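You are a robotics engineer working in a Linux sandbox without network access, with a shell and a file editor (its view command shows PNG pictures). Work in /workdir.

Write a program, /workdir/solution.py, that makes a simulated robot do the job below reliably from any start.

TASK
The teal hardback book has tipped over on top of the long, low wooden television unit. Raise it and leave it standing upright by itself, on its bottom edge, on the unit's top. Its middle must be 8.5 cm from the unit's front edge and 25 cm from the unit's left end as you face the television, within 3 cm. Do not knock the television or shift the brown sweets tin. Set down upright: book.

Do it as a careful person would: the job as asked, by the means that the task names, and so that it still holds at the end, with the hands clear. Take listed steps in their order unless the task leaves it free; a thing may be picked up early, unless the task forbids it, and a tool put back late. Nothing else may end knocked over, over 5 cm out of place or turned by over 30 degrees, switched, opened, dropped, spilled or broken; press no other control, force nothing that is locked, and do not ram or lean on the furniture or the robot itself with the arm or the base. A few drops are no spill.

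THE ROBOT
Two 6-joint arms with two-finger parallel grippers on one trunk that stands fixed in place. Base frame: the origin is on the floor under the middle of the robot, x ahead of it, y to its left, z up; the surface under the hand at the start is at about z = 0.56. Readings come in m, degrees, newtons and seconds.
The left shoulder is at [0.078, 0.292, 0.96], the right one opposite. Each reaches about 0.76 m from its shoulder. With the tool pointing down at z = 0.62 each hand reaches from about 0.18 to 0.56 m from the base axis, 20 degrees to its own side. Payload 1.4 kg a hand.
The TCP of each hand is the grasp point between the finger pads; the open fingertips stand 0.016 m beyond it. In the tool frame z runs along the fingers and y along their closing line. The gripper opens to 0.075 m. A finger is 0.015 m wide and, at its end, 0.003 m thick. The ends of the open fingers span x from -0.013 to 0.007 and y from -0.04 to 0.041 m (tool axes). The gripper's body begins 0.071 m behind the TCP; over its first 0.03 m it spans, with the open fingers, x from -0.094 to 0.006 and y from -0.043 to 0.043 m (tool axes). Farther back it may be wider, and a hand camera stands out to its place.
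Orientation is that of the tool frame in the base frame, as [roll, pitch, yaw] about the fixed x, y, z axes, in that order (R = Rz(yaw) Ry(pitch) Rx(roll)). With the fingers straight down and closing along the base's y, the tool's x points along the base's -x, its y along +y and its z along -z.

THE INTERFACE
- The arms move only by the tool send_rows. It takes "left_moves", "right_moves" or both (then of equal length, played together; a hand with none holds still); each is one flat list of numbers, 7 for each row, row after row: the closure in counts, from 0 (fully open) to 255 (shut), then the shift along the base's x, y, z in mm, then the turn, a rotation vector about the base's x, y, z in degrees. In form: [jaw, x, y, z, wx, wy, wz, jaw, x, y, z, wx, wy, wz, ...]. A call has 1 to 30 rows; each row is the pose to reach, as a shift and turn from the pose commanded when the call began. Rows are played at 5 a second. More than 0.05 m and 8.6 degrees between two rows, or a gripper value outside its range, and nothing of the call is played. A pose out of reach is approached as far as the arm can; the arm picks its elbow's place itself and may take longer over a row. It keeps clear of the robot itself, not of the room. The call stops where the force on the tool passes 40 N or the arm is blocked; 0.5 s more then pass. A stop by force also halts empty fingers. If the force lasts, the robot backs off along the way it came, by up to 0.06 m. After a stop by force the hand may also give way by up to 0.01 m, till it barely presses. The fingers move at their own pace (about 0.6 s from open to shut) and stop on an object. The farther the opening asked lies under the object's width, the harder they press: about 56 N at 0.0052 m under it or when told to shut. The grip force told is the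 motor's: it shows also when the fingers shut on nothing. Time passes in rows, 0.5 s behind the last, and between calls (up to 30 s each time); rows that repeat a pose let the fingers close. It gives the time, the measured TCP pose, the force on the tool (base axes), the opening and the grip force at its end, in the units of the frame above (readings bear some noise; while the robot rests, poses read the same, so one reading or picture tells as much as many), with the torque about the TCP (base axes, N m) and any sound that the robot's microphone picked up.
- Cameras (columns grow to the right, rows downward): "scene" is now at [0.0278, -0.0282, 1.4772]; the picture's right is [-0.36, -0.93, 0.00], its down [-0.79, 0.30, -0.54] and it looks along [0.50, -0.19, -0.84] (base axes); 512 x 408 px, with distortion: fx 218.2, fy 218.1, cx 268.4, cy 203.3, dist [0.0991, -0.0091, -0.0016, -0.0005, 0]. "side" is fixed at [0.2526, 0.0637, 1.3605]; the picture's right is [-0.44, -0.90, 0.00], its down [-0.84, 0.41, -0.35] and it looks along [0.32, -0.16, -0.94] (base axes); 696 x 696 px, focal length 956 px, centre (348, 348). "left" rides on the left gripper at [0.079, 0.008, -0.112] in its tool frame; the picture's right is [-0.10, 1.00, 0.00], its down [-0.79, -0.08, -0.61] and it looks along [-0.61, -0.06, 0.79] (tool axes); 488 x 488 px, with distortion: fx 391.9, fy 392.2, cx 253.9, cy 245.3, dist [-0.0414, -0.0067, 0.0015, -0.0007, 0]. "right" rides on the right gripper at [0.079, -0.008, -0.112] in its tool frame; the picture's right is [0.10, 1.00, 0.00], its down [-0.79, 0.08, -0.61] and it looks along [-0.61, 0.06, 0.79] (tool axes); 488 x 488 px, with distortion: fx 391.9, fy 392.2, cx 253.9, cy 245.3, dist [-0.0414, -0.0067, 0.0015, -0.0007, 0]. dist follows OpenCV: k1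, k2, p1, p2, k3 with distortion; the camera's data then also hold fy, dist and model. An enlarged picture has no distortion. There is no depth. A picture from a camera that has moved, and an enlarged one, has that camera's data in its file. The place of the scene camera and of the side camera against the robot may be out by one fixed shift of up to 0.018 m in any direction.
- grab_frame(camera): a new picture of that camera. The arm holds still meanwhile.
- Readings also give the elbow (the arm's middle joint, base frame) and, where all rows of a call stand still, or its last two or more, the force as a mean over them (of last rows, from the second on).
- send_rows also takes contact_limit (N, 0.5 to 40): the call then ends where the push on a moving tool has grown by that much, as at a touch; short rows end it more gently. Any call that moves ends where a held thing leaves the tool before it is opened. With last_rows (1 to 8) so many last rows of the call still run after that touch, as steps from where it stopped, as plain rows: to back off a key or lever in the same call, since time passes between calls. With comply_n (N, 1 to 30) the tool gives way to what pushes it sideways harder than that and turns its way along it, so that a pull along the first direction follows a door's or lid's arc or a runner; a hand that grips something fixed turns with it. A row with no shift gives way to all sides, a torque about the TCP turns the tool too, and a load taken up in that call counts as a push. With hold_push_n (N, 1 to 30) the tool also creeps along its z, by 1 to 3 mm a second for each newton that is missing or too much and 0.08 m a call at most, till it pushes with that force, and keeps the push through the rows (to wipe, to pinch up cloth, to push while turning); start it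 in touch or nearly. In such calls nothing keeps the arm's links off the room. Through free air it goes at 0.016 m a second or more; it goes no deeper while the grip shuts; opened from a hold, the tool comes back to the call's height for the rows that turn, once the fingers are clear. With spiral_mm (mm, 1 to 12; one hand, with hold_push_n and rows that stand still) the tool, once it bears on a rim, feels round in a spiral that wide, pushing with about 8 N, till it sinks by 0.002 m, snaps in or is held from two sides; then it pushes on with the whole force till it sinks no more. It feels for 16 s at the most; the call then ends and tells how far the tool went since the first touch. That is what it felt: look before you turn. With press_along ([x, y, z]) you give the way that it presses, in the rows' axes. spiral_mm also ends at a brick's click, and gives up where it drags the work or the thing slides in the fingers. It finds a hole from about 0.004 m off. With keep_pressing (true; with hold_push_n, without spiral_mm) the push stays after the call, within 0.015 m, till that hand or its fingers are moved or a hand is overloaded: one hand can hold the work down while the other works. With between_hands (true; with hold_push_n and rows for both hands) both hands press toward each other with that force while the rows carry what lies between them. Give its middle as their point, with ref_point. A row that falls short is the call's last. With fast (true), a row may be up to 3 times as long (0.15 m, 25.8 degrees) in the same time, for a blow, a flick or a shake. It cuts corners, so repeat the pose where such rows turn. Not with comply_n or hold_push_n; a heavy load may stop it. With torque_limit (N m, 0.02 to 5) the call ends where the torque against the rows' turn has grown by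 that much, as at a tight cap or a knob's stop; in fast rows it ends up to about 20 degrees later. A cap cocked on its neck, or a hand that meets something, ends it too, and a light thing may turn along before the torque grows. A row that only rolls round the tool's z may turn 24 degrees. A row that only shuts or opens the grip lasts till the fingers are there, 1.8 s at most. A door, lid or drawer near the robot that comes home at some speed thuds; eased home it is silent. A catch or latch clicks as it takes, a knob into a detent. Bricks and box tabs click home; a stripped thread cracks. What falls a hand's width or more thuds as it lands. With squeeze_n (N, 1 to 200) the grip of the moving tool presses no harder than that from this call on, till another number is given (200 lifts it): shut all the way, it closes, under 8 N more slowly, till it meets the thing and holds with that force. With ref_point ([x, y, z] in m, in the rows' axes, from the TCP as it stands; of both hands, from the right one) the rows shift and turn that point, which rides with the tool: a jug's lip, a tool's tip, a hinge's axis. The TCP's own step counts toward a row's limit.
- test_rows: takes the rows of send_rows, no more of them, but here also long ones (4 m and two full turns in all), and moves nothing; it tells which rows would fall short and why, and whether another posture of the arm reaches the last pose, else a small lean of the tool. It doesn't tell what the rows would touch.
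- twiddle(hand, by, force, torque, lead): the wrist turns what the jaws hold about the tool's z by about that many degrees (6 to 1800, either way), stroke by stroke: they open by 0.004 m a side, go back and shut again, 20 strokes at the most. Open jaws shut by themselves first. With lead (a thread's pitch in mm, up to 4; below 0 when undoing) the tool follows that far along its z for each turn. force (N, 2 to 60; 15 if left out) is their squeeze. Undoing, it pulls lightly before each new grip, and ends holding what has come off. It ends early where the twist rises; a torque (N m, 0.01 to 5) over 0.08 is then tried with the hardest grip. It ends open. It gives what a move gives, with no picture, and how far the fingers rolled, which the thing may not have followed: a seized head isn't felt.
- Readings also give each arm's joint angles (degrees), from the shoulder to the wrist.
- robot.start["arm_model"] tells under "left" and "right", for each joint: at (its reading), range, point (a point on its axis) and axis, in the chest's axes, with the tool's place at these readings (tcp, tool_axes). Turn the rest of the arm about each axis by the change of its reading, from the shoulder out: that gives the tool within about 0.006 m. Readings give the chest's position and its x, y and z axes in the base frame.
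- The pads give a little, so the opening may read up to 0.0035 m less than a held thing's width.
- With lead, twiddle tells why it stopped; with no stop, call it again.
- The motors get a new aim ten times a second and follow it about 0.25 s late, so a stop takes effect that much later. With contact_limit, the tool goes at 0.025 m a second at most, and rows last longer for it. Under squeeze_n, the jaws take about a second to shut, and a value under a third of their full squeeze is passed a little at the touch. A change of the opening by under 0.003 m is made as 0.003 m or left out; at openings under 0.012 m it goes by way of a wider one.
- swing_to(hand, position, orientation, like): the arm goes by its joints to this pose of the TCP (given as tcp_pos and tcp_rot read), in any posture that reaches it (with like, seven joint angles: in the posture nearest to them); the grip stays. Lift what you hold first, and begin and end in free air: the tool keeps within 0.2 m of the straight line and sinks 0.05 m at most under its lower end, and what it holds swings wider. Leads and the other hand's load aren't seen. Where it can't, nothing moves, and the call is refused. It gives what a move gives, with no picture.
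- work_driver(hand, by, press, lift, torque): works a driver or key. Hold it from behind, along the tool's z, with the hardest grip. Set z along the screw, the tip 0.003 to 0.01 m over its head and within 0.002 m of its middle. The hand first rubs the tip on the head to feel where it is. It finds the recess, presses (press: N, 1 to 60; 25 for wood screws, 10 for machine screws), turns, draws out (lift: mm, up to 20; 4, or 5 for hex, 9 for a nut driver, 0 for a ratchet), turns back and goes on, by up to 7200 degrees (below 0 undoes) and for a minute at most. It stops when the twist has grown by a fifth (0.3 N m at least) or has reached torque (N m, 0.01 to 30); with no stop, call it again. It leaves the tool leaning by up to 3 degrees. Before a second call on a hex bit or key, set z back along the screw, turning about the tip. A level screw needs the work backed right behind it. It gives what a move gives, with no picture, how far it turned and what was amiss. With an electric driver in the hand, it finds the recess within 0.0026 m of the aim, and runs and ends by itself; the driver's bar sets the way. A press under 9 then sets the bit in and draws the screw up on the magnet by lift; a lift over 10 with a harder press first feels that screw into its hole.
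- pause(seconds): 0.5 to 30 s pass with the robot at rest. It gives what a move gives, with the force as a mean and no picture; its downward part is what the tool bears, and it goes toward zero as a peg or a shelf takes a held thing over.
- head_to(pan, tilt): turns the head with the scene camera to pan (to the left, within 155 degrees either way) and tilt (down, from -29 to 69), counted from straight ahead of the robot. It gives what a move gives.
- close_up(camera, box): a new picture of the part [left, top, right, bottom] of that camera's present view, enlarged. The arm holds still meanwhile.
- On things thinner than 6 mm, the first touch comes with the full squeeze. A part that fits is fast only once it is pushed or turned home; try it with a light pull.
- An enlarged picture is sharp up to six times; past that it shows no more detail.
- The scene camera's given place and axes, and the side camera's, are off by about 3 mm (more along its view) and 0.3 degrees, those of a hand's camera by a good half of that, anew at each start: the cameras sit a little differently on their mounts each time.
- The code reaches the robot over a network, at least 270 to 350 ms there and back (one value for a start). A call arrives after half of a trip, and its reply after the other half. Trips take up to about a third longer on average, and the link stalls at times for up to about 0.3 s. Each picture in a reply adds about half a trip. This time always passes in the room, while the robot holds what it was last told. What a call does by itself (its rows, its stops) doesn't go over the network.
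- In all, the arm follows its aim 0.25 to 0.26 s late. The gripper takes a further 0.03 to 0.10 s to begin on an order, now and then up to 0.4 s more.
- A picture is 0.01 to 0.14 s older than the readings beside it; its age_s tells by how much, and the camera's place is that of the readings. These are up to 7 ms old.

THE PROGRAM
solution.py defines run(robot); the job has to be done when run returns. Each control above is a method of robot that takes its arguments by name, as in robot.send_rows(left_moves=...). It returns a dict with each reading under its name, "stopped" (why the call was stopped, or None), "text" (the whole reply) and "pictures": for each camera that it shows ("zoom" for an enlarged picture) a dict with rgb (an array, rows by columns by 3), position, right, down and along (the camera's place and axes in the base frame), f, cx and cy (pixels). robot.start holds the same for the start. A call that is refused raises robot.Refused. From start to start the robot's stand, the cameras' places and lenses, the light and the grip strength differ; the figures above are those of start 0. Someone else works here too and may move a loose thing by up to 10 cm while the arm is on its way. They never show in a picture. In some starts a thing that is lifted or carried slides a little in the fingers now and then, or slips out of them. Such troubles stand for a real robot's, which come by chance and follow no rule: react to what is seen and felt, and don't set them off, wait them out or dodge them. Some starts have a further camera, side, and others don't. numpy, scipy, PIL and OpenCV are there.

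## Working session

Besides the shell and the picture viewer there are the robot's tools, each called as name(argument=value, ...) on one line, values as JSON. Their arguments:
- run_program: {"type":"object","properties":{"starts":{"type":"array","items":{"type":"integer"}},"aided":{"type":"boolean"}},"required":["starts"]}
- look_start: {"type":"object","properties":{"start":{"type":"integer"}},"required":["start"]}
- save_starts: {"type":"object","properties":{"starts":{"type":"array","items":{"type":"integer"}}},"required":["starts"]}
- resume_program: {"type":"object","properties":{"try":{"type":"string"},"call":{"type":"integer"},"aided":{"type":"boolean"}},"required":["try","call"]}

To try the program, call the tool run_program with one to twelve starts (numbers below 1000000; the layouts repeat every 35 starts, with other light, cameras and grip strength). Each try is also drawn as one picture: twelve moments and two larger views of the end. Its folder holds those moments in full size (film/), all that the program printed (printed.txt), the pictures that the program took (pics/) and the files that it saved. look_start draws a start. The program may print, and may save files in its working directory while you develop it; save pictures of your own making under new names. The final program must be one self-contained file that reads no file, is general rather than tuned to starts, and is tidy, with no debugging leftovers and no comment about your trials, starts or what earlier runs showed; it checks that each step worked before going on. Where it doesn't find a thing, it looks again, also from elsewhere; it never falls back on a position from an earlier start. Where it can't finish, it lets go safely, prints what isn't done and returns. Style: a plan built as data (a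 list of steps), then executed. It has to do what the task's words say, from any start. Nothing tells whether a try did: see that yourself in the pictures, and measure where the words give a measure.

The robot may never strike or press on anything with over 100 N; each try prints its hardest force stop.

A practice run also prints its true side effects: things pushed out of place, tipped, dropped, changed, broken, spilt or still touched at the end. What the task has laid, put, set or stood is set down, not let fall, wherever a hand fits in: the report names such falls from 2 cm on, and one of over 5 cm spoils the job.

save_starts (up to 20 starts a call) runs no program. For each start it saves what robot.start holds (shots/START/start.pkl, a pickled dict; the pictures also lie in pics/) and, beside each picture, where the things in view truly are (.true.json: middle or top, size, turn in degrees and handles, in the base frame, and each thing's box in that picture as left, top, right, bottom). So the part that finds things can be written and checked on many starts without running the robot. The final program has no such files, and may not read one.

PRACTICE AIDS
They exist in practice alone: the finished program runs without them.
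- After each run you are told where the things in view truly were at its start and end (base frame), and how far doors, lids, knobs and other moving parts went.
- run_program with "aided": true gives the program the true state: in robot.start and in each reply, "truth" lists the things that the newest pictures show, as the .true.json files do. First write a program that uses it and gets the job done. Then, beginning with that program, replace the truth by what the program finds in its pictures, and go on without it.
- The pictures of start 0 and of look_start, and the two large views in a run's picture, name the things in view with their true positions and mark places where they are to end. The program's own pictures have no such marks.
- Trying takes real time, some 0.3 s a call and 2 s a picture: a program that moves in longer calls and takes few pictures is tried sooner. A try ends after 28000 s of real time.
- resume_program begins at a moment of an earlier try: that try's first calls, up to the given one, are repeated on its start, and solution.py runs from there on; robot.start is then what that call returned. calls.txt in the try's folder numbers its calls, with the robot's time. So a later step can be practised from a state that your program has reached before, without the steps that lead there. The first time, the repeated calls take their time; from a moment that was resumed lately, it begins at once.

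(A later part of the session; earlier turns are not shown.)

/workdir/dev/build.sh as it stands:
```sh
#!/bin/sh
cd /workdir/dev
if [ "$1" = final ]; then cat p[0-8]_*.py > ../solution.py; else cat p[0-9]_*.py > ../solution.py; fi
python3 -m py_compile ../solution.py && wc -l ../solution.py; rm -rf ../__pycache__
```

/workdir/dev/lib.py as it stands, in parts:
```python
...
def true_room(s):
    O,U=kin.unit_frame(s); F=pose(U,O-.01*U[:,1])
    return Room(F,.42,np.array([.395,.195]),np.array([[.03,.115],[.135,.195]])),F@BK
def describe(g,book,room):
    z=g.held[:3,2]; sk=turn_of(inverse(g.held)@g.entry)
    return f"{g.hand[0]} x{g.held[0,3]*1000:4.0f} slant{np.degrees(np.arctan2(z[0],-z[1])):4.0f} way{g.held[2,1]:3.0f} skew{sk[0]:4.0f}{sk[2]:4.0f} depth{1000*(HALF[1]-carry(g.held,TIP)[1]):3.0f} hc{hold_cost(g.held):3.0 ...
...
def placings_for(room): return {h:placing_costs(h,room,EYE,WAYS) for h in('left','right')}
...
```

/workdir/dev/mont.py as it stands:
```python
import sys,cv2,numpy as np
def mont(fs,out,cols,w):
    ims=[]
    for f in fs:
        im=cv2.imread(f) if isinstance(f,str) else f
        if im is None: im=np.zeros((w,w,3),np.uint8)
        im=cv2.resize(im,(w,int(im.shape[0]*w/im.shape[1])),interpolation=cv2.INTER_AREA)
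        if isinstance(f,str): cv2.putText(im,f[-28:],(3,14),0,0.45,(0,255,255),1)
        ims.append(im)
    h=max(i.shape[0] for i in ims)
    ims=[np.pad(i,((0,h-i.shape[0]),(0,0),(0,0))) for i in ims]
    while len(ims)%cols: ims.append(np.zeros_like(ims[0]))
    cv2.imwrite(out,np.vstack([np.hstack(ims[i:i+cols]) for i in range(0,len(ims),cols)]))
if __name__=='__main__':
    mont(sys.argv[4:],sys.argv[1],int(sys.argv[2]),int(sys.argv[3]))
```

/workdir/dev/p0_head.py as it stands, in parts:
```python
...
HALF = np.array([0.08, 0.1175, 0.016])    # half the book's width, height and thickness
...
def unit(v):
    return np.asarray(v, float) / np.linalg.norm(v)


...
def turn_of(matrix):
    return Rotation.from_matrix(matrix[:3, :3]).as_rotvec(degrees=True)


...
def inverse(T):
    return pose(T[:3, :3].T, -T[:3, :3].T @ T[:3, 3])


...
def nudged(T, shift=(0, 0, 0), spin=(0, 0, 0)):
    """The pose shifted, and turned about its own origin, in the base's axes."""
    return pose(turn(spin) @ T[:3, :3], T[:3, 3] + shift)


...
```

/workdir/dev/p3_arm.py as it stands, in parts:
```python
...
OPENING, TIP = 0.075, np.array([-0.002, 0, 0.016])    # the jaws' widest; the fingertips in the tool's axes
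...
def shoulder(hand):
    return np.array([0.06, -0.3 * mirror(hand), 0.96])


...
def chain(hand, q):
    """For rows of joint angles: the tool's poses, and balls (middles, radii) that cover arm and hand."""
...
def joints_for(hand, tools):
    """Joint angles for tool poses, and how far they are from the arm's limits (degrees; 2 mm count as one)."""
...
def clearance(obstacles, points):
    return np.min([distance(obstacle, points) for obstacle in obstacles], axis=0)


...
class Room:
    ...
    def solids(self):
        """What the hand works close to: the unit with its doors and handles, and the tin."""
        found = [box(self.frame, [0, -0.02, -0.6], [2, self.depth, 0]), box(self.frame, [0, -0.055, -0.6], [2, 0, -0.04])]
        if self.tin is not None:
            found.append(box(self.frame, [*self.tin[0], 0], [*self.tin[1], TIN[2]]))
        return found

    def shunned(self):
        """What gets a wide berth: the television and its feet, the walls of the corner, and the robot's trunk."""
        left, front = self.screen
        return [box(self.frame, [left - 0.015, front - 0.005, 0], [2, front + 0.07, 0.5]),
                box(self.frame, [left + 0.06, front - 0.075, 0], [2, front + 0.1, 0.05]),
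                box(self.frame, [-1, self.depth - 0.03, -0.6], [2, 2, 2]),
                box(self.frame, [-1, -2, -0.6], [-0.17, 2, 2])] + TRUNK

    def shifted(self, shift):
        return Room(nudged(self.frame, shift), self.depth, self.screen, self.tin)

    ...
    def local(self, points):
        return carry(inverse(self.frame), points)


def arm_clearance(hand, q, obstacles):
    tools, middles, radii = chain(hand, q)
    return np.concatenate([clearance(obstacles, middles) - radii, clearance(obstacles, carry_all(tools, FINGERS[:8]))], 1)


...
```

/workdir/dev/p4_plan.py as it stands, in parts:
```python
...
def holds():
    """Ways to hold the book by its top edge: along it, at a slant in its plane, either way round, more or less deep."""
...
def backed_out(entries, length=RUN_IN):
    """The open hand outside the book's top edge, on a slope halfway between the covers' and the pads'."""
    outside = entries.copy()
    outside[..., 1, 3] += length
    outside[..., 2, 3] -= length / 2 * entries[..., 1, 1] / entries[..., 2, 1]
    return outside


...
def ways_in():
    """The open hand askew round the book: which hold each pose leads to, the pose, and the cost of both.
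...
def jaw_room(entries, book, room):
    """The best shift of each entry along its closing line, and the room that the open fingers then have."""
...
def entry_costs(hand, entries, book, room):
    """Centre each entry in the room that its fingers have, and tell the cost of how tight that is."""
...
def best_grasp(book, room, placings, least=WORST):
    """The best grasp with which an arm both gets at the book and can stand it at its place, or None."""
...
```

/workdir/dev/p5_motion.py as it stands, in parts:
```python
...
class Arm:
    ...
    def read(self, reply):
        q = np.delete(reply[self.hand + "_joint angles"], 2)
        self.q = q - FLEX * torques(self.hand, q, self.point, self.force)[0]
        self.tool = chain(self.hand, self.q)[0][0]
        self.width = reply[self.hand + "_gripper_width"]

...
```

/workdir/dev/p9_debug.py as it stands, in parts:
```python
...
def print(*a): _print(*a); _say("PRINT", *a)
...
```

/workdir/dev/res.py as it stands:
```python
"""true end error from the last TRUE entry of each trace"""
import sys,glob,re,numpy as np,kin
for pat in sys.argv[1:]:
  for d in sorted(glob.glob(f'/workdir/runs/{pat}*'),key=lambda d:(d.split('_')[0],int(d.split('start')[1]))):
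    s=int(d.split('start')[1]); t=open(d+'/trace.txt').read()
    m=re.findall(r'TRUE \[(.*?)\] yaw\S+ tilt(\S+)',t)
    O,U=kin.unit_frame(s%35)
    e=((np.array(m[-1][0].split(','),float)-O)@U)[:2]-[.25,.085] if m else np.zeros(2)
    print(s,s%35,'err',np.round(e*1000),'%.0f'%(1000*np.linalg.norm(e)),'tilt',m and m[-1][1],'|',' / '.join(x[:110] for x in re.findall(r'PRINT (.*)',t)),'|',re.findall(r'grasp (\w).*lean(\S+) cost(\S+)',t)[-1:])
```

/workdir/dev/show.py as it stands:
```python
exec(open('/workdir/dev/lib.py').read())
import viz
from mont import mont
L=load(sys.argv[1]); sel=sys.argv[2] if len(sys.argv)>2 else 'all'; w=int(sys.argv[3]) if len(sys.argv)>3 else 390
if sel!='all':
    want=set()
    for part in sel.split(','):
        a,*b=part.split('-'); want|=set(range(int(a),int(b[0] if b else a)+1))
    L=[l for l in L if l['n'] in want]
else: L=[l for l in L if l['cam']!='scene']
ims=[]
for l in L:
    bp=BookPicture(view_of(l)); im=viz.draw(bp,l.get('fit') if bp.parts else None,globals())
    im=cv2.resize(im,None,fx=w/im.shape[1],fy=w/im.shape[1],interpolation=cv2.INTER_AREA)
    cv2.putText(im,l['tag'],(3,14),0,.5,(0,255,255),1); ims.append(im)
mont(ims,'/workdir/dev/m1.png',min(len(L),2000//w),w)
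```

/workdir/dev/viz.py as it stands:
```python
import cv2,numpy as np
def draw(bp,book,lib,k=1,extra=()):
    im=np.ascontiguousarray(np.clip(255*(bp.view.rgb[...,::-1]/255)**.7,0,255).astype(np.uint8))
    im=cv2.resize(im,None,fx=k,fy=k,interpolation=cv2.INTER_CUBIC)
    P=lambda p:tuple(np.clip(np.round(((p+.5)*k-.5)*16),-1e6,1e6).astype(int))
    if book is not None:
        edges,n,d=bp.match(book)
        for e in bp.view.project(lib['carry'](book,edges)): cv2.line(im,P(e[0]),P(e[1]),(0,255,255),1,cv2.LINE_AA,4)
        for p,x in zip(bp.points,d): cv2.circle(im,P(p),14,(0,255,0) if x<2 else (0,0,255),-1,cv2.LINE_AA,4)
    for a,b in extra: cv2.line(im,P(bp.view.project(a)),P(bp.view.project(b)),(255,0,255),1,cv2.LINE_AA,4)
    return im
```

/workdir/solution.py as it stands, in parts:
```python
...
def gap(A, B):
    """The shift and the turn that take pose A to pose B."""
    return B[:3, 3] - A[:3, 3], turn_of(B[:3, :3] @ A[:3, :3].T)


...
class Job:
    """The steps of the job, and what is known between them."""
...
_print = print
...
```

run_program(starts=[8,20,21,22,23,25,26,27,28,29,32,33], aided=true)

```text
start 8: the program ran to its end; ended at 131 s after 49 calls; force stops 0; side effects: none; picture: runs/026_start8/film.png
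truly, at the start (base frame, m): book middle [0.643, 0.011, 0.6], turned 42.0 degrees; television middle [0.285, -0.467, 0.8], turned -138.0 degrees; television cord middle [0.601, -0.379, 0.592]; television plug middle [0.752, -0.312, 0.78], turned -138.0 degrees
truly, at the end (base frame, m): book middle [0.565, -0.032, 0.677], turned 173.0 degrees
truly, parts that move: toy cupboard left door turns from 0 (shut) to 100 (open) degrees: 0 at the start, 0 to 0 on the way, 0 at the end; toy cupboard right door turns from 0 (shut) to 100 (open) degrees: 0 at the start, 0 to 0 on the way, 0 at the end
The book stands upright, 0.3 cm from its place.

start 20: the program ran to its end; ended at 125 s after 49 calls; force stops 0; side effects: none; picture: runs/026_start20/film.png
truly, at the start (base frame, m): book middle [0.496, -0.419, 0.6], turned 4.0 degrees; sweets tin middle [0.583, -0.458, 0.577], turned 94.0 degrees; television plug middle [0.381, -0.74, 0.78], turned -176.0 degrees; television cord middle [0.221, -0.699, 0.592]; toy cupboard right door middle [0.277, -0.313, 0.332], turned to 0.0 degrees (shut 0.0, open 100.0)
truly, at the end (base frame, m): book middle [0.41, -0.407, 0.677], turned 134.0 degrees
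truly, parts that move: toy cupboard right door turns from 0 (shut) to 100 (open) degrees: 0 at the start, 0 to 0 on the way, 0 at the end; toy cupboard left door turns from 0 (shut) to 100 (open) degrees: 0 at the start, 0 to 0 on the way, 0 at the end
The book stands upright, 0.1 cm from its place.

start 21: the program ran to its end; ended at 207 s after 78 calls; force stops 0; side effects: none; picture: runs/026_start21/film.png
truly, at the start (base frame, m): book middle [0.65, -0.01, 0.6], turned 39.0 degrees; television middle [0.265, -0.465, 0.8], turned -141.0 degrees; television cord middle [0.586, -0.397, 0.592]; television plug middle [0.741, -0.338, 0.78], turned -141.0 degrees; sweets tin middle [0.744, 0.008, 0.577], turned 129.0 degrees
truly, at the end (base frame, m): book middle [0.56, -0.039, 0.677], turned 159.0 degrees
truly, parts that move: toy cupboard right door turns from 0 (shut) to 100 (open) degrees: 0 at the start, 0 to 0 on the way, 0 at the end; toy cupboard left door turns from 0 (shut) to 100 (open) degrees: 0 at the start, 0 to 0 on the way, 0 at the end
The book stands upright, 1.5 cm from its place.

start 22: the program ran to its end; ended at 162 s after 60 calls; force stops 0; side effects: none; picture: runs/026_start22/film.png
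truly, at the start (base frame, m): book middle [0.649, 0.054, 0.6], turned 43.0 degrees; television middle [0.298, -0.43, 0.8], turned -137.0 degrees; sweets tin middle [0.741, 0.078, 0.577], turned 133.0 degrees
truly, at the end (base frame, m): book middle [0.566, 0.004, 0.677], turned 176.0 degrees
truly, parts that move: toy cupboard left door turns from 0 (shut) to 100 (open) degrees: 0 at the start, 0 to 0 on the way, 0 at the end; toy cupboard right door turns from 0 (shut) to 100 (open) degrees: 0 at the start, 0 to 0 on the way, 0 at the end
The book stands upright, 0.8 cm from its place.

start 23: the program ran to its end; ended at 104 s after 37 calls; force stops 0; side effects: none; picture: runs/026_start23/film.png
truly, at the start (base frame, m): book middle [0.65, -0.022, 0.6], turned 39.0 degrees; television middle [0.266, -0.479, 0.8], turned -141.0 degrees; sweets tin middle [0.744, -0.004, 0.577], turned 129.0 degrees
truly, at the end (base frame, m): book middle [0.626, -0.005, 0.597], turned 31.0 degrees
truly, parts that move: toy cupboard right door turns from 0 (shut) to 100 (open) degrees: 0 at the start, 0 to 0 on the way, 0 at the end; toy cupboard left door turns from 0 (shut) to 100 (open) degrees: 0 at the start, 0 to 0 on the way, 0 at the end
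Could not go on: no finger gets behind the book, and it can't be slid to the edge.
Not done: the book is not known to stand upright at its place.

start 25: the program ran to its end; ended at 340 s after 126 calls; force stops 0; side effects: none; picture: runs/026_start25/film.png
truly, at the start (base frame, m): book middle [0.621, -0.037, 0.6], turned 38.0 degrees; television middle [0.229, -0.487, 0.8], turned -142.0 degrees; television cord middle [0.551, -0.423, 0.592]; television plug middle [0.706, -0.367, 0.78], turned -142.0 degrees; sweets tin middle [0.715, -0.021, 0.577], turned 128.0 degrees
truly, at the end (base frame, m): book middle [0.532, -0.069, 0.677], turned 159.0 degrees
truly, parts that move: toy cupboard left door turns from 0 (shut) to 100 (open) degrees: 0 at the start, 0 to 0 on the way, 0 at the end; toy cupboard right door turns from 0 (shut) to 100 (open) degrees: 0 at the start, 0 to 0 on the way, 0 at the end
Could not bring the hand to the book: the book is no longer where it was.
The book stands upright, 1.4 cm from its place.

start 26: the program ran to its end; ended at 269 s after 98 calls; force stops 0; side effects: none; picture: runs/026_start26/film.png
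truly, at the start (base frame, m): book middle [0.622, -0.011, 0.6], turned 39.0 degrees; television middle [0.24, -0.469, 0.8], turned -141.0 degrees; television cord middle [0.561, -0.398, 0.592]; television plug middle [0.715, -0.339, 0.78], turned -141.0 degrees
truly, at the end (base frame, m): book middle [0.534, -0.048, 0.677], turned 160.0 degrees
truly, parts that move: toy cupboard left door turns from 0 (shut) to 100 (open) degrees: 0 at the start, 0 to 0 on the way, 0 at the end; toy cupboard right door turns from 0 (shut) to 100 (open) degrees: 0 at the start, 0 to 0 on the way, 0 at the end
Could not bring the hand to the book: the book is no longer where it was.
Could not go on: no finger gets behind the book, and it can't be slid to the edge.
Not done: the book is not known to stand upright at its place.

start 27: the program ran to its end; ended at 126 s after 49 calls; force stops 0; side effects: none; picture: runs/026_start27/film.png
truly, at the start (base frame, m): book middle [0.641, 0.091, 0.6], turned 48.0 degrees; television middle [0.332, -0.42, 0.8], turned -132.0 degrees; television cord middle [0.639, -0.301, 0.592]; television plug middle [0.782, -0.219, 0.78], turned -132.0 degrees; sweets tin middle [0.73, 0.124, 0.577], turned 138.0 degrees
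truly, at the end (base frame, m): book middle [0.572, 0.04, 0.677], turned 178.0 degrees
truly, parts that move: toy cupboard left door turns from 0 (shut) to 100 (open) degrees: 0 at the start, 0 to 0 on the way, 0 at the end; toy cupboard right door turns from 0 (shut) to 100 (open) degrees: 0 at the start, 0 to 0 on the way, 0 at the end
The book stands upright, 0.2 cm from its place.

start 28: the program ran to its end; ended at 204 s after 77 calls; force stops 0; side effects: none; picture: runs/026_start28/film.png
truly, at the start (base frame, m): book middle [0.627, -0.08, 0.6], turned 39.0 degrees; television middle [0.247, -0.54, 0.8], turned -140.0 degrees; television cord middle [0.568, -0.467, 0.592]; sweets tin middle [0.721, -0.061, 0.577], turned 130.0 degrees; television plug middle [0.722, -0.407, 0.78], turned -140.0 degrees
truly, at the end (base frame, m): book middle [0.535, -0.113, 0.677], turned 160.0 degrees
truly, parts that move: toy cupboard right door turns from 0 (shut) to 100 (open) degrees: 0 at the start, 0 to 0 on the way, 0 at the end; toy cupboard left door turns from 0 (shut) to 100 (open) degrees: 0 at the start, 0 to 0 on the way, 0 at the end
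The book stands upright, 1.8 cm from its place.

start 29: the program ran to its end; ended at 152 s after 57 calls; force stops 0; side effects: none; picture: runs/026_start29/film.png
truly, at the start (base frame, m): book middle [0.667, 0.008, 0.6], turned 42.0 degrees; television middle [0.307, -0.468, 0.8], turned -138.0 degrees; television cord middle [0.624, -0.382, 0.592]; sweets tin middle [0.76, 0.031, 0.577], turned 132.0 degrees; television plug middle [0.776, -0.315, 0.78], turned -138.0 degrees
truly, at the end (base frame, m): book middle [0.581, -0.028, 0.677], turned 163.0 degrees
truly, parts that move: toy cupboard left door turns from 0 (shut) to 100 (open) degrees: 0 at the start, 0 to 0 on the way, 0 at the end; toy cupboard right door turns from 0 (shut) to 100 (open) degrees: 0 at the start, 0 to 0 on the way, 0 at the end
The book stands upright, 1.4 cm from its place.

start 32: the program ran to its end; ended at 137 s after 51 calls; force stops 0; side effects: none; picture: runs/026_start32/film.png
truly, at the start (base frame, m): book middle [0.655, -0.018, 0.6], turned 39.0 degrees; television middle [0.272, -0.475, 0.8], turned -141.0 degrees; television plug middle [0.747, -0.346, 0.78], turned -141.0 degrees; toy cupboard right door middle [0.415, -0.058, 0.332], turned to 0.0 degrees (shut 0.0, open 100.0); sweets tin middle [0.748, 0.001, 0.577], turned 129.0 degrees
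truly, at the end (base frame, m): book middle [0.564, -0.054, 0.677], turned 169.0 degrees
truly, parts that move: toy cupboard right door turns from 0 (shut) to 100 (open) degrees: 0 at the start, 0 to 0 on the way, 0 at the end; toy cupboard left door turns from 0 (shut) to 100 (open) degrees: 0 at the start, 0 to 0 on the way, 0 at the end
The book stands upright, 1.4 cm from its place.

start 33: the program ran to its end; ended at 154 s after 57 calls; force stops 0; side effects: none; picture: runs/026_start33/film.png
truly, at the start (base frame, m): book middle [0.659, -0.017, 0.6], turned 40.0 degrees; television middle [0.284, -0.482, 0.8], turned -140.0 degrees; television cord middle [0.603, -0.406, 0.592]; television plug middle [0.757, -0.344, 0.78], turned -140.0 degrees
truly, at the end (base frame, m): book middle [0.568, -0.056, 0.677], turned 161.0 degrees
truly, parts that move: toy cupboard left door turns from 0 (shut) to 100 (open) degrees: 0 at the start, 0 to 0 on the way, 0 at the end; toy cupboard right door turns from 0 (shut) to 100 (open) degrees: 0 at the start, 0 to 0 on the way, 0 at the end
The book stands upright, 1.5 cm from its place.
```

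```bash
cd /workdir/dev; python3 res.py 026; cut -c1-250 ../runs/026_start23/trace.txt | tail -n +5
```

```text
8 8 err [ 1. -5.] 5 tilt 0 | The book stands upright, 0.3 cm from its place. | [('l', '4', '46.8')]
20 20 err [-1. -3.] 3 tilt 0 | The book stands upright, 0.1 cm from its place. | [('r', '0', '41.4')]
21 21 err [  2. -19.] 19 tilt 0 | The book stands upright, 1.5 cm from its place. | [('l', '20', '64.1')]
22 22 err [ 9. -5.] 10 tilt 0 | The book stands upright, 0.8 cm from its place. | [('l', '16', '35.4')]
23 23 err [-78. -12.] 79 tilt 90 | Could not go on: no finger gets behind the book, and it can't be slid to the edge. / Not done: the book is not known to stand upright at its place. | []
25 25 err [  4. -14.] 15 tilt 0 | Could not bring the hand to the book: the book is no longer where it was. / The book stands upright, 1.4 cm from its place. | [('l', '16', '71.4')]
26 26 err [  5. -11.] 13 tilt 0 | Could not bring the hand to the book: the book is no longer where it was. / Could not go on: no finger gets behind the book, and it can't be slid to the edge. / Not done: the book is not known to stand upright at its place. | [('l', '12', '48.9')]
27 27 err [-2. -2.] 3 tilt 0 | The book stands upright, 0.2 cm from its place. | [('l', '4', '38.4')]
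28 28 err [  6. -17.] 18 tilt 0 | The book stands upright, 1.8 cm from its place. | [('l', '20', '69.4')]
29 29 err [  2. -15.] 16 tilt 0 | The book stands upright, 1.4 cm from its place. | [('l', '24', '72.8')]
32 32 err [  7. -14.] 16 tilt 0 | The book stands upright, 1.4 cm from its place. | [('l', '20', '50.5')]
33 33 err [  9. -13.] 16 tilt 0 | The book stands upright, 1.5 cm from its place. | [('l', '24', '64.6')]
   #10 measure c[164.1 113.   41.5] up[-17.9  -0.8 -72.1] yaw-1 low0.0 sup[0.96, 1.0] TRUE [0.65, -0.022, 0.6] yaw39.0 tilt90 z[0.56, 0.641]
   room [711.  181.8 548.1] depth 0.425 tv [396.5 197.6] tin [ 32.  110.5 140.  193.5]
* put the fingertips on the cover (call 10)
     #12 r q[ 33.6  60.   96.8  -9.9 100.6  75.4] e[-0.1 -0.1  0.2  0.3  0.  -0.1] mm[-1.8 -1.9 -1.1] deg0.5 w74.9 F[0. 0. 0.] R[-2 -1  3]
   #13 check_unmoved c[164.1 113.   41.5] up[-17.9  -0.8 -72.1] yaw-1 low0.0 sup[0.76, 1.0] TRUE [0.65, -0.022, 0.6] yaw39.0 tilt90 z[0.56, 0.641] tin [0.744, -0.004, 0.577]
   #14 sight shift[  1.  -14.5   4.7] twist[-0.4 -1.3  1.6] sup[0.83, 1.0]
     #15 r q[ 33.6  60.   96.8 -10.  100.7  75.7] e[-0.1 -0.1  0.2  0.2  0.1  0.2] mm[-1.1 -1.7 -0.8] deg0.5 w0.0 F[0. 0. 0.] R[-1 -1  2]
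     #16 r q[25.6 78.5 67.3  0.8 96.1 70.4] e[ 0.  -0.  -0.2  0.1 -0.1 -0.1] mm[0.6 0.9 1. ] deg0.2 w0.0 F[0. 0. 0.] R[-8 -4  5]
   #17 check_unmoved c[164.1 113.   41.5] up[-17.9  -0.8 -72.1] yaw-1 low0.0 sup[0.79, 1.0] TRUE [0.65, -0.022, 0.6] yaw39.0 tilt90 z[0.56, 0.641] tin [0.744, -0.004, 0.577]
     #18 r q[25.6 82.7 63.6  0.4 95.7 70.4] e[ 0.  -1.7  0.6  1.1 -0.5 -0.1] mm[ 1.1  2.5 11.2] deg0.5 w0.0 F[0. 0. 0.] R[-8 -4 10]
   stroke right [ 54.2  45.3 -30.6] z [-52.4  23.3 -81.9] shift [ -0.  -19.4   0. ]
* draw the book over the front edge (call 18)
     #19 r q[25.6 82.2 63.5  0.3 95.6 70.5] e[ 0.  -0.5 -0.1 -0.1 -0.1  0.1] mm[3.4 2.  5.7] deg0.7 w0.0 F[-0.   0.  -2.8] R[2 0 4]
     #20 r q[25.5 81.5 63.7 -0.2 95.5 70.7] e[-0.1 -0.7  0.2 -0.5 -0.1  0.2] mm[4.7 1.5 7.1] deg1.1 w0.0 F[-0.   0.  -7.5] R[-2  0 11]
     #21 r q[25.4 80.5 64.3 -1.3 94.7 71.1] e[-0.1 -1.1  0.6 -1.1 -0.8  0.4] mm[ 4.9  3.9 10.3] deg1.8 w0.0 F[ -0.   0. -15.] R[-3 -2 22]
     #22 r q[26.3 78.9 67.9 -5.6 95.4 73.7] e[-1.2 -0.7  1.5 -3.3 -0.6  0.9] mm[10.8 -6.8  7.1] deg3.2 w0.0 F[ -5.1   6.3 -18.7] R[  7 -10  22]
   #23 find_again c[162.2 111.7  41.8] up[-18.3  -0.7 -71.7] yaw-1 low0.0 sup[0.85, 1.0] TRUE [0.652, -0.02, 0.6] yaw39.0 tilt90 z[0.56, 0.641] tin [0.746, -0.003, 0.577]
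     #24 r q[29.5 77.7 70.1 -4.4 96.  75.4] e[-0.   0.   1.4 -1.8 -1.1  1. ] mm[-3.5  1.9 -2.5] deg1.6 w0.0 F[ -5.1   6.3 -18.7] R[ 3 -8 21]
   #25 find_again c[171.2  84.9  38.3] up[-16.1  -0.4 -73.9] yaw-8 low-0.1 sup[0.79, 1.0] TRUE [0.627, -0.005, 0.597] yaw32.0 tilt90 z[0.56, 0.635] tin [0.746, -0.003, 0.577]
* withdraw the hand (call 25)
     #27 r q[29.5 78.8 70.1 -4.3 95.7 75.5] e[ 0.   1.1  0.   0.1 -0.3  0.1] mm[ -6.5  -2.7 -11.5] deg1.3 w0.0 F[0. 0. 0.] R[ 2  1 -3]
     #28 r q[29.5 70.6 75.1 -0.7 95.7 75.4] e[ 0.   0.5 -0.2  0.   0.  -0.1] mm[-1.5 -0.9 -4.3] deg0.4 w0.0 F[0. 0. 0.] R[ 6  4 -5]
     #30 r q[ 23.6 -15.2  64.4  -9.9  89.7  24.1] e[-0.4 -0.2 -0.6  0.1 -0.3  0.1] mm[-4.8 -3.2  4. ] deg0.7 w0.0 F[0. 0. 0.] R[ 0  0 -3]
     #31 r q[ 23.6 -15.3  64.4  -9.9  89.7  24.1] e[-0.4 -0.3 -0.6  0.1 -0.3  0.1] mm[-5.7 -3.7  4.5] deg0.8 w74.5 F[0. 0. 0.] R[1 0 1]
* find the book and the furniture (call 31)
   #37 measure c[171.6  84.4  38.4] up[-15.7  -0.7 -74.3] yaw-8 low0.0 sup[0.9, 1.0] TRUE [0.626, -0.005, 0.597] yaw31.0 tilt90 z[0.56, 0.635]
   room [712.  167.3 552.8] depth 0.425 tv [396.5 197.6] tin [ 30.  110.5 138.  197.5]
PRINT Could not go on: no finger gets behind the book, and it can't be slid to the edge.
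PRINT Not done: the book is not known to stand upright at its place.
```

```bash
cd /workdir/dev; grep -v "^     #" ../runs/026_start26/trace.txt | cut -c1-230 | tail -32
```

```text
   #39 find_again c[247.2  89.6  17.8] up[  0.9   0.3 -89. ] yaw-4 low-0.1 sup[0.76, 1.0] TRUE [0.544, -0.045, 0.576] yaw-7.0 tilt90 z[0.56, 0.592] tin [0.716, 0.008, 0.577]
   #41 find_again c[250.2  57.8  19. ] up[  1.1  -0.8 -88.6] yaw-7 low-0.3 sup[0.79, 1.0] TRUE [0.522, -0.021, 0.576] yaw-28.0 tilt90 z[0.56, 0.592] tin [0.716, 0.008, 0.577]
* withdraw the hand (call 41)
* find the book and the furniture (call 47)
   #53 measure c[249.4  55.8  16.1] up[  0.1   0.  -89.9] yaw-6 low0.0 sup[0.99, 1.0] TRUE [0.521, -0.021, 0.576] yaw-54.0 tilt90 z[0.56, 0.592]
   room [677.  185.7 566.2] depth 0.422 tv [396.2 196.1] tin [ 34.  108.5 144.  191.5]
* bring the hand to the book (call 53)
   #56 check_unmoved c[249.4  55.8  16.1] up[  0.1   0.  -89.9] yaw-6 low0.0 sup[0.98, 1.0] TRUE [0.521, -0.021, 0.576] yaw-54.0 tilt90 z[0.56, 0.592] tin [0.716, 0.008, 0.577]
   #57 sight shift[ 2.7 -7.   9.4] twist[ 4.2 -7.5 -0.9] sup[0.99, 1.0]
   #59 sight shift[ 4.  -5.6 11.3] twist[ 4.1 -7.4 -1.1] sup[0.93, 1.0]
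   grasp left at[-12.  106.7   0. ] slant12 way1 skew[-25.   0.   5.] depth27 yaw30 lean16 cost48.9
* put the fingers round the book (call 60)
   #61 check_unmoved c[249.4  55.8  16.1] up[  0.1   0.  -89.9] yaw-6 low0.0 sup[0.97, 1.0] TRUE [0.521, -0.021, 0.576] yaw-54.0 tilt90 z[0.56, 0.592] tin [0.716, 0.008, 0.577]
* take hold of the book (call 62)
* lift the book (call 65)
   #66 watch c[257.2  74.1  68.4] up[ -7.5  24.2 -64.5] yaw-8 low-4.7 sup[0.92, 1.0] TRUE [0.525, -0.039, 0.633] yaw105.0 tilt66 z[0.56, 0.705] tin [0.716, 0.008, 0.577] held [ -6.8 109.8   2.1] [ 1.2 -1.3 -7.7]
   #69 watch c[256.4  73.3 101.1] up[ -7.4  24.7 -64.1] yaw-8 low27.4 sup[0.95, 1.0] TRUE [0.526, -0.039, 0.666] yaw105.0 tilt65 z[0.592, 0.739] tin [0.716, 0.008, 0.577] held [ -3.5 109.7   5.8] [ 0.9 -1.2 -8.2]
* carry the book over its place (call 69)
   grasp left at[-12.  106.7   0. ] slant12 way1 skew[-25.   0.   5.] depth27 yaw30 lean12 cost48.9
* set the book down (call 71)
   #72 watch c[267.3  67.2 146.9] up[ -2.6  75.  -14.8] yaw32 low25.7 sup[0.93, 1.0] TRUE [0.511, -0.04, 0.713] yaw160.0 tilt15 z[0.592, 0.834] tin [0.716, 0.008, 0.577] held [-10.4 102.9   4.6] [-3.4  1.6 -7.4]
   #74 watch c[268.5  68.2 144. ] up[ -0.5  78.  -12. ] yaw30 low25.1 sup[0.94, 1.0] TRUE [0.51, -0.042, 0.712] yaw159.0 tilt12 z[0.593, 0.83] tin [0.716, 0.008, 0.577] held [-12.7 104.6   3.7] [-3.1  1.7 -7.8]
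   #77 watch c[270.2  57.9 118. ] up[ -0.4  79.1 -10.9] yaw30 low-1.0 sup[0.9, 1.0] TRUE [0.507, -0.035, 0.678] yaw159.0 tilt11 z[0.56, 0.797] tin [0.716, 0.008, 0.577] held [-12.9 105.7  -5.8] [-1.8  1.6 -7.9]
   #82 watch c[267.6  66.7 117.9] up[ -0.4  79.9 -10.1] yaw30 low-1.1 sup[0.92, 1.0] TRUE [0.514, -0.04, 0.678] yaw159.0 tilt10 z[0.56, 0.797] tin [0.716, 0.008, 0.577] held [-13.6 105.8  -6.7] [-1.8  1.6 -7.7]
* let go of the book (call 82)
   #86 find_again c[257.7  83.4 116.7] up[-0.2 89.2 -0.8] yaw30 low-1.2 sup[0.93, 1.0] TRUE [0.532, -0.047, 0.678] yaw159.0 tilt1 z[0.56, 0.795] tin [0.716, 0.008, 0.577] held [-13.6 105.8  -6.7] [-1.8  1.6 -7.7]
* withdraw the hand (call 87)
* find the book and the furniture (call 92)
   #98 measure c[261.2  87.5 118.1] up[  0.4 -89.6   0. ] yaw-149 low0.0 sup[0.73, 1.0] TRUE [0.534, -0.048, 0.677] yaw160.0 tilt0 z[0.56, 0.795]
   room [680.  189.  569.1] depth 0.422 tv [396.2 196.1] tin [ 34.  108.5 142.  191.5]
PRINT Could not go on: no finger gets behind the book, and it can't be slid to the edge.
PRINT Not done: the book is not known to stand upright at its place.
```

```bash
cd /workdir/dev; cat > t20.py <<'E'
exec(open('lib.py').read())
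for s in map(int,sys.argv[1:]):
    room,book=true_room(s); away=unit((book[:3,3]-shoulder('left')))
    for d in (0,.02):
        r=room.shifted(d*away); b=nudged(book,d*away); g=best_grasp(b,r,placings_for(r),300)
        print('%2d'%s,room.local(shoulder('left'))[:2],d,g and describe(g,b,r),flush=True)
E
export OMP_NUM_THREADS=1; (python3 t20.py 5 12 14 18 21 23 > a.txt & python3 t20.py 25 28 29 32 33 34 > b.txt; wait); cat a.txt b.txt; python3 show.py 026_start26 86,97,98 660
```

```text
 5 [ 0.359 -0.532] 0 l x -48 slant  12 way  1 skew -25   5 depth 27 hc  6 room 10 pick 26 yaw  30 lean 20 place 10 cost 56.4
 5 [ 0.359 -0.532] 0.02 None
12 [ 0.416 -0.524] 0 l x -36 slant   6 way  1 skew -30  10 depth 27 hc  6 room  8 pick 24 yaw  40 lean 20 place  8 cost 73.7
12 [ 0.416 -0.524] 0.02 None
14 [ 0.368 -0.518] 0 l x -48 slant  18 way  1 skew -25   5 depth 27 hc  5 room 10 pick 23 yaw  40 lean 12 place 10 cost 50.4
14 [ 0.368 -0.518] 0.02 l x -48 slant   0 way  1 skew -30   5 depth 26 hc  9 room  9 pick 26 yaw  30 lean 24 place 11 cost 70.7
18 [ 0.336 -0.519] 0 l x -48 slant  18 way  1 skew -20   0 depth 27 hc  5 room 11 pick 26 yaw  30 lean 16 place 12 cost 43.3
18 [ 0.336 -0.519] 0.02 l x -48 slant   6 way  1 skew -30   0 depth 27 hc  8 room 10 pick 27 yaw  30 lean 20 place 10 cost 62.1
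21 [ 0.423 -0.503] 0 l x -48 slant   6 way  1 skew -30   0 depth 27 hc  8 room 10 pick 23 yaw  40 lean 16 place  9 cost 59.6
21 [ 0.423 -0.503] 0.02 None
23 [ 0.416 -0.512] 0 l x -36 slant   6 way  1 skew -30   0 depth 27 hc  6 room 10 pick 24 yaw  30 lean 24 place 14 cost 63.9
23 [ 0.416 -0.512] 0.02 None
25 [ 0.394 -0.502] 0 l x -48 slant  12 way  1 skew -25  -0 depth 27 hc  6 room 12 pick 25 yaw  40 lean 12 place 10 cost 47.6
25 [ 0.394 -0.502] 0.02 l x -36 slant   0 way  1 skew -30  10 depth 26 hc  7 room  8 pick 26 yaw  30 lean 24 place 14 cost 72.4
28 [ 0.361 -0.543] 0 l x -48 slant   6 way  1 skew -30   0 depth 27 hc  8 room 10 pick 26 yaw  30 lean 24 place 11 cost 67.3
28 [ 0.361 -0.543] 0.02 None
29 [ 0.415 -0.514] 0 l x -36 slant   6 way  1 skew -30   0 depth 27 hc  6 room 10 pick 24 yaw  30 lean 24 place 13 cost 63.7
29 [ 0.415 -0.514] 0.02 None
32 [ 0.422 -0.512] 0 l x -36 slant   0 way  1 skew -30   0 depth 26 hc  7 room 11 pick 26 yaw  30 lean 24 place 12 cost 65.6
32 [ 0.422 -0.512] 0.02 None
33 [ 0.415 -0.519] 0 l x -36 slant   0 way  1 skew -30   0 depth 26 hc  7 room 11 pick 26 yaw  30 lean 24 place 11 cost 67.2
33 [ 0.415 -0.519] 0.02 None
34 [ 0.365 -0.518] 0 l x -48 slant  18 way  1 skew -25   0 depth 27 hc  5 room 11 pick 22 yaw  40 lean 12 place 10 cost 50.2
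34 [ 0.365 -0.518] 0.02 l x -48 slant   6 way  1 skew -30   5 depth 27 hc  8 room  9 pick 26 yaw  30 lean 24 place 13 cost 69.3
```

View /workdir/dev/m1.png

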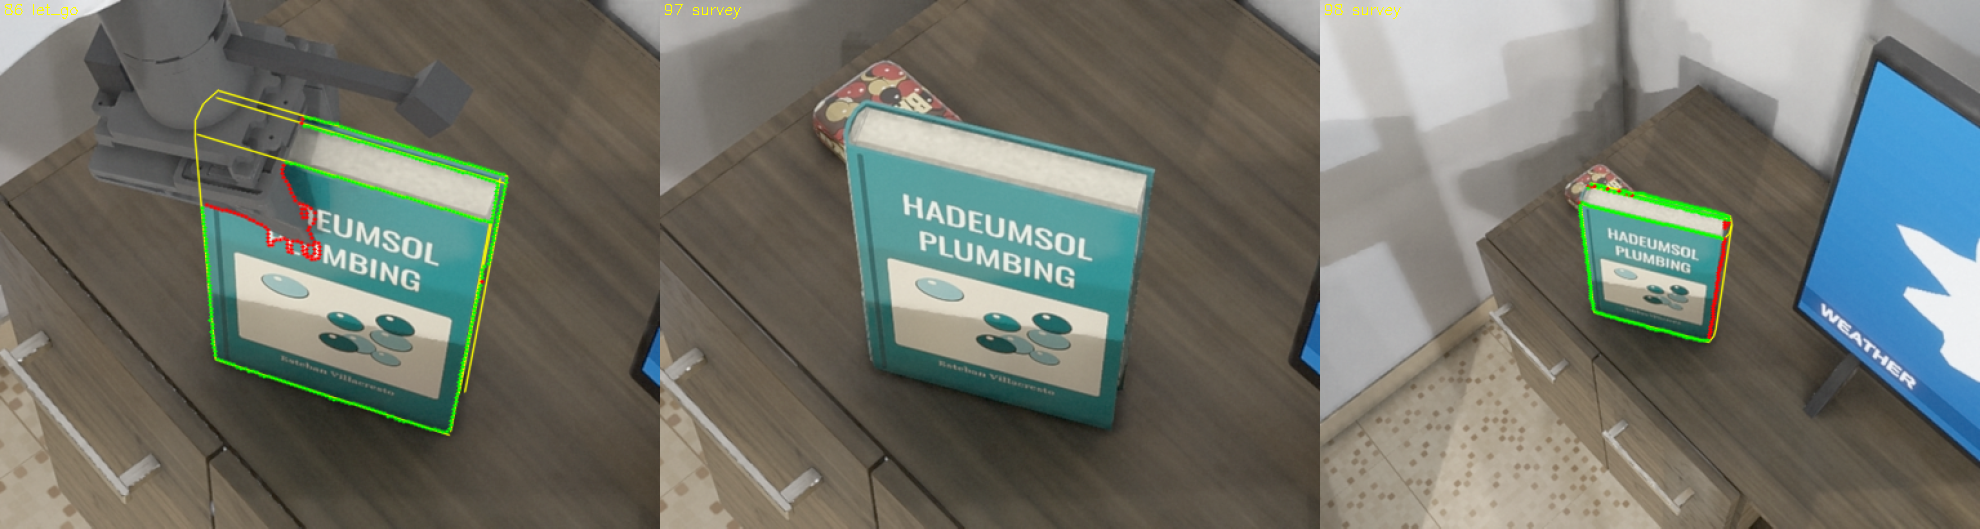

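```bash
cd /workdir/dev; cat > t21.py <<'E'
exec(open('lib.py').read())
s=int(sys.argv[1]); room,book=true_room(s); P=placings_for(room)['left']; way,E,C=ways_in(); H=holds()
for i,h in enumerate(H):
    sl=np.degrees(np.arctan2(h[0,2],-h[1,2])); d=HALF[1]-h[1,3]-TIP[2]*h[1,2]
    if abs(h[0,3]+.048)>.001 or h[2,1]<0 or not -1<sl<37 or d>.027: continue
    for j in np.flatnonzero(way==i):
        sk=turn_of(inverse(h)@E[j]).round()
        if sk[0] in(-30,) and sk[2] in (0,10):
            e=E[[j]]; c=entry_costs('left',e,book,room); q,m=joints_for('left',book@e); _,mi,r=chain('left',q)
            print('slant %2.0f'%sl,sk,'q',q[0].round(),'m',m.round(),joints_for('left',book@E[j])[1].round(),'out',joints_for('left',book@backed_out(e))[1].round(),'room',jaw_room(e,book,room)[1].round(3),'shun',arm_clearance('left',q,room.shunned()).min().round(3),'solid',(clearance(room.solids(),mi)-r).min().round(3),'place',P[:,i].round())
E
python3 t21.py 23
```

```text
slant  0 [-30.   0.   0.] q [ 12.  92.  66. -36.  65.  54.] m [26.] 25.0 out [35.] room [0.011] shun 0.012 solid 0.037 place [18. 30. 24.]
slant  0 [-30.   0.  10.] q [ 13.  90.  70. -41.  68.  46.] m [28.] 26.0 out [36.] room [0.008] shun 0.014 solid 0.039 place [18. 30. 24.]
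slant  6 [-30.  -0.   0.] q [ 11.  92.  61. -28.  60.  49.] m [22.] 21.0 out [35.] room [0.01] shun 0.01 solid 0.037 place [17. 40. 20.]
slant  6 [-30.  -0.  10.] q [ 12.  91.  66. -33.  63.  41.] m [26.] 25.0 out [36.] room [0.008] shun 0.013 solid 0.039 place [17. 40. 20.]
slant 12 [-30.  -0.   0.] q [ 10.  94.  54. -18.  56.  44.] m [16.] 15.0 out [35.] room [0.009] shun 0.007 solid 0.036 place [13. 40. 16.]
slant 12 [-30.  -0.  10.] q [ 11.  92.  60. -25.  58.  36.] m [21.] 19.0 out [36.] room [0.007] shun 0.011 solid 0.038 place [13. 40. 16.]
slant 18 [-30.  -0.  -0.] q [10. 97. 44. -6. 52. 37.] m [9.] 8.0 out [31.] room [0.008] shun 0.002 solid 0.035 place [11. 40. 16.]
slant 18 [-30.  -0.  10.] q [ 11.  94.  52. -14.  54.  30.] m [15.] 13.0 out [35.] room [0.006] shun 0.008 solid 0.037 place [11. 40. 16.]
slant 24 [-30.   0.  -0.] q [ 10. 105.  24.  11.  49.  31.] m [1.] -0.0 out [23.] room [0.007] shun -0.012 solid 0.034 place [10. 40. 16.]
slant 24 [-30.   0.  10.] q [10. 98. 41. -2. 51. 24.] m [7.] 6.0 out [29.] room [0.005] shun 0.001 solid 0.036 place [10. 40. 16.]
slant 30 [-30.  -0.  -0.] q [ 10. 109.  14.  24.  47.  23.] m [-8.] -9.0 out [14.] room [0.007] shun -0.018 solid 0.042 place [10. 40. 16.]
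slant 30 [-30.  -0.  10.] q [ 10. 109.  14.  20.  48.  17.] m [-1.] -3.0 out [20.] room [0.005] shun -0.019 solid 0.037 place [10. 40. 16.]
slant 36 [-30.   0.  -0.] q [ 10. 107.  14.  32.  45.  16.] m [-17.] -19.0 out [3.] room [0.008] shun -0.016 solid 0.051 place [10. 40. 16.]
slant 36 [-30.  -0.  10.] q [ 10. 108.  14.  28.  46.  10.] m [-10.] -12.0 out [11.] room [0.006] shun -0.017 solid 0.045 place [10. 40. 16.]
```

```bash
cd /workdir/dev; cat > e6.py <<'E'
def _exp(robot):
    job = Job(robot)
    for hand in ("left", "right"):
      arm = job.arms[hand]
      for q1 in (-10, 12, 35, 55):
        for q2 in (95, 102, 110, 117):
            T = chain(hand, [q1, q2, 50, -20, 55, 40])[0][0]
            s, w = gap(arm.tool, T)
            r = robot.test_rows(**{hand + "_moves": [0, *(1000 * s), *w]})
            _print(hand, q1, q2, r["text"][:170].replace("\n", " "))
    for pan in (60, 90):
        robot.head_to(pan=pan, tilt=65); robot.grab_frame(camera="scene")
_run = _exp
E
./build.sh; cat e6.py >> ../solution.py
```

```text
1464 ../solution.py
```

run_program(starts=[23], aided=true)

```text
start 23: the program ran to its end; ended at 17 s after 36 calls; force stops 0; side effects: none; picture: runs/027_start23/film.png
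truly, at the start (base frame, m): book middle [0.65, -0.022, 0.6], turned 39.0 degrees; television middle [0.266, -0.479, 0.8], turned -141.0 degrees; sweets tin middle [0.744, -0.004, 0.577], turned 129.0 degrees
truly, at the end (base frame, m): book middle [0.65, -0.022, 0.6], turned 39.0 degrees; television rack top top [0.65, 0.0, 0.56], turned -141.0 degrees; television middle [0.266, -0.479, 0.8], turned -141.0 degrees; sweets tin middle [0.744, -0.004, 0.577], turned 129.0 degrees
left -10 95 every row is in reach
left -10 102 every row is in reach
left -10 110 every row is in reach
left -10 117 every row is in reach
left 12 95 every row is in reach
left 12 102 every row is in reach
left 12 110 every row is in reach
left 12 117 every row is in reach
left 35 95 every row is in reach
left 35 102 every row is in reach
left 35 110 every row is in reach
left 35 117 every row is in reach
left 55 95 left hand would fall short: row 1 (row 1: the arm would meet the other arm; short by 0.107 m and 18.0 degrees; no clear posture reaches the last pose from here; it does w
left 55 102 every row is in reach
left 55 110 left hand would fall short: row 1 (row 1: the arm would meet the robot's body; short by 0.003 m and 0.0 degrees; no clear posture reaches the last pose from here)
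left 55 117 left hand would fall short: row 1 (row 1: the arm would meet the robot's body; short by 0.02 m and 2.0 degrees; no clear posture reaches the last pose from here)
right -10 95 every row is in reach
right -10 102 every row is in reach
right -10 110 every row is in reach
right -10 117 every row is in reach
right 12 95 every row is in reach
right 12 102 every row is in reach
right 12 110 every row is in reach
right 12 117 every row is in reach
right 35 95 every row is in reach
right 35 102 every row is in reach
right 35 110 every row is in reach
right 35 117 every row is in reach
right 55 95 right hand would fall short: row 1 (row 1: the arm would meet the other arm; short by 0.209 m and 29.0 degrees; no clear posture reaches the last pose from here; it does 
right 55 102 right hand would fall short: row 1 (row 1: the arm would meet the other arm; short by 0.236 m and 30.0 degrees; another posture of the arm reaches the last pose)
right 55 110 right hand would fall short: row 1 (row 1: the arm would meet the other arm; short by 0.172 m and 20.0 degrees; no clear posture reaches the last pose from here)
right 55 117 right hand would fall short: row 1 (row 1: the arm would meet the robot's body; short by 0.021 m and 2.0 degrees; no clear posture reaches the last pose from here)
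```

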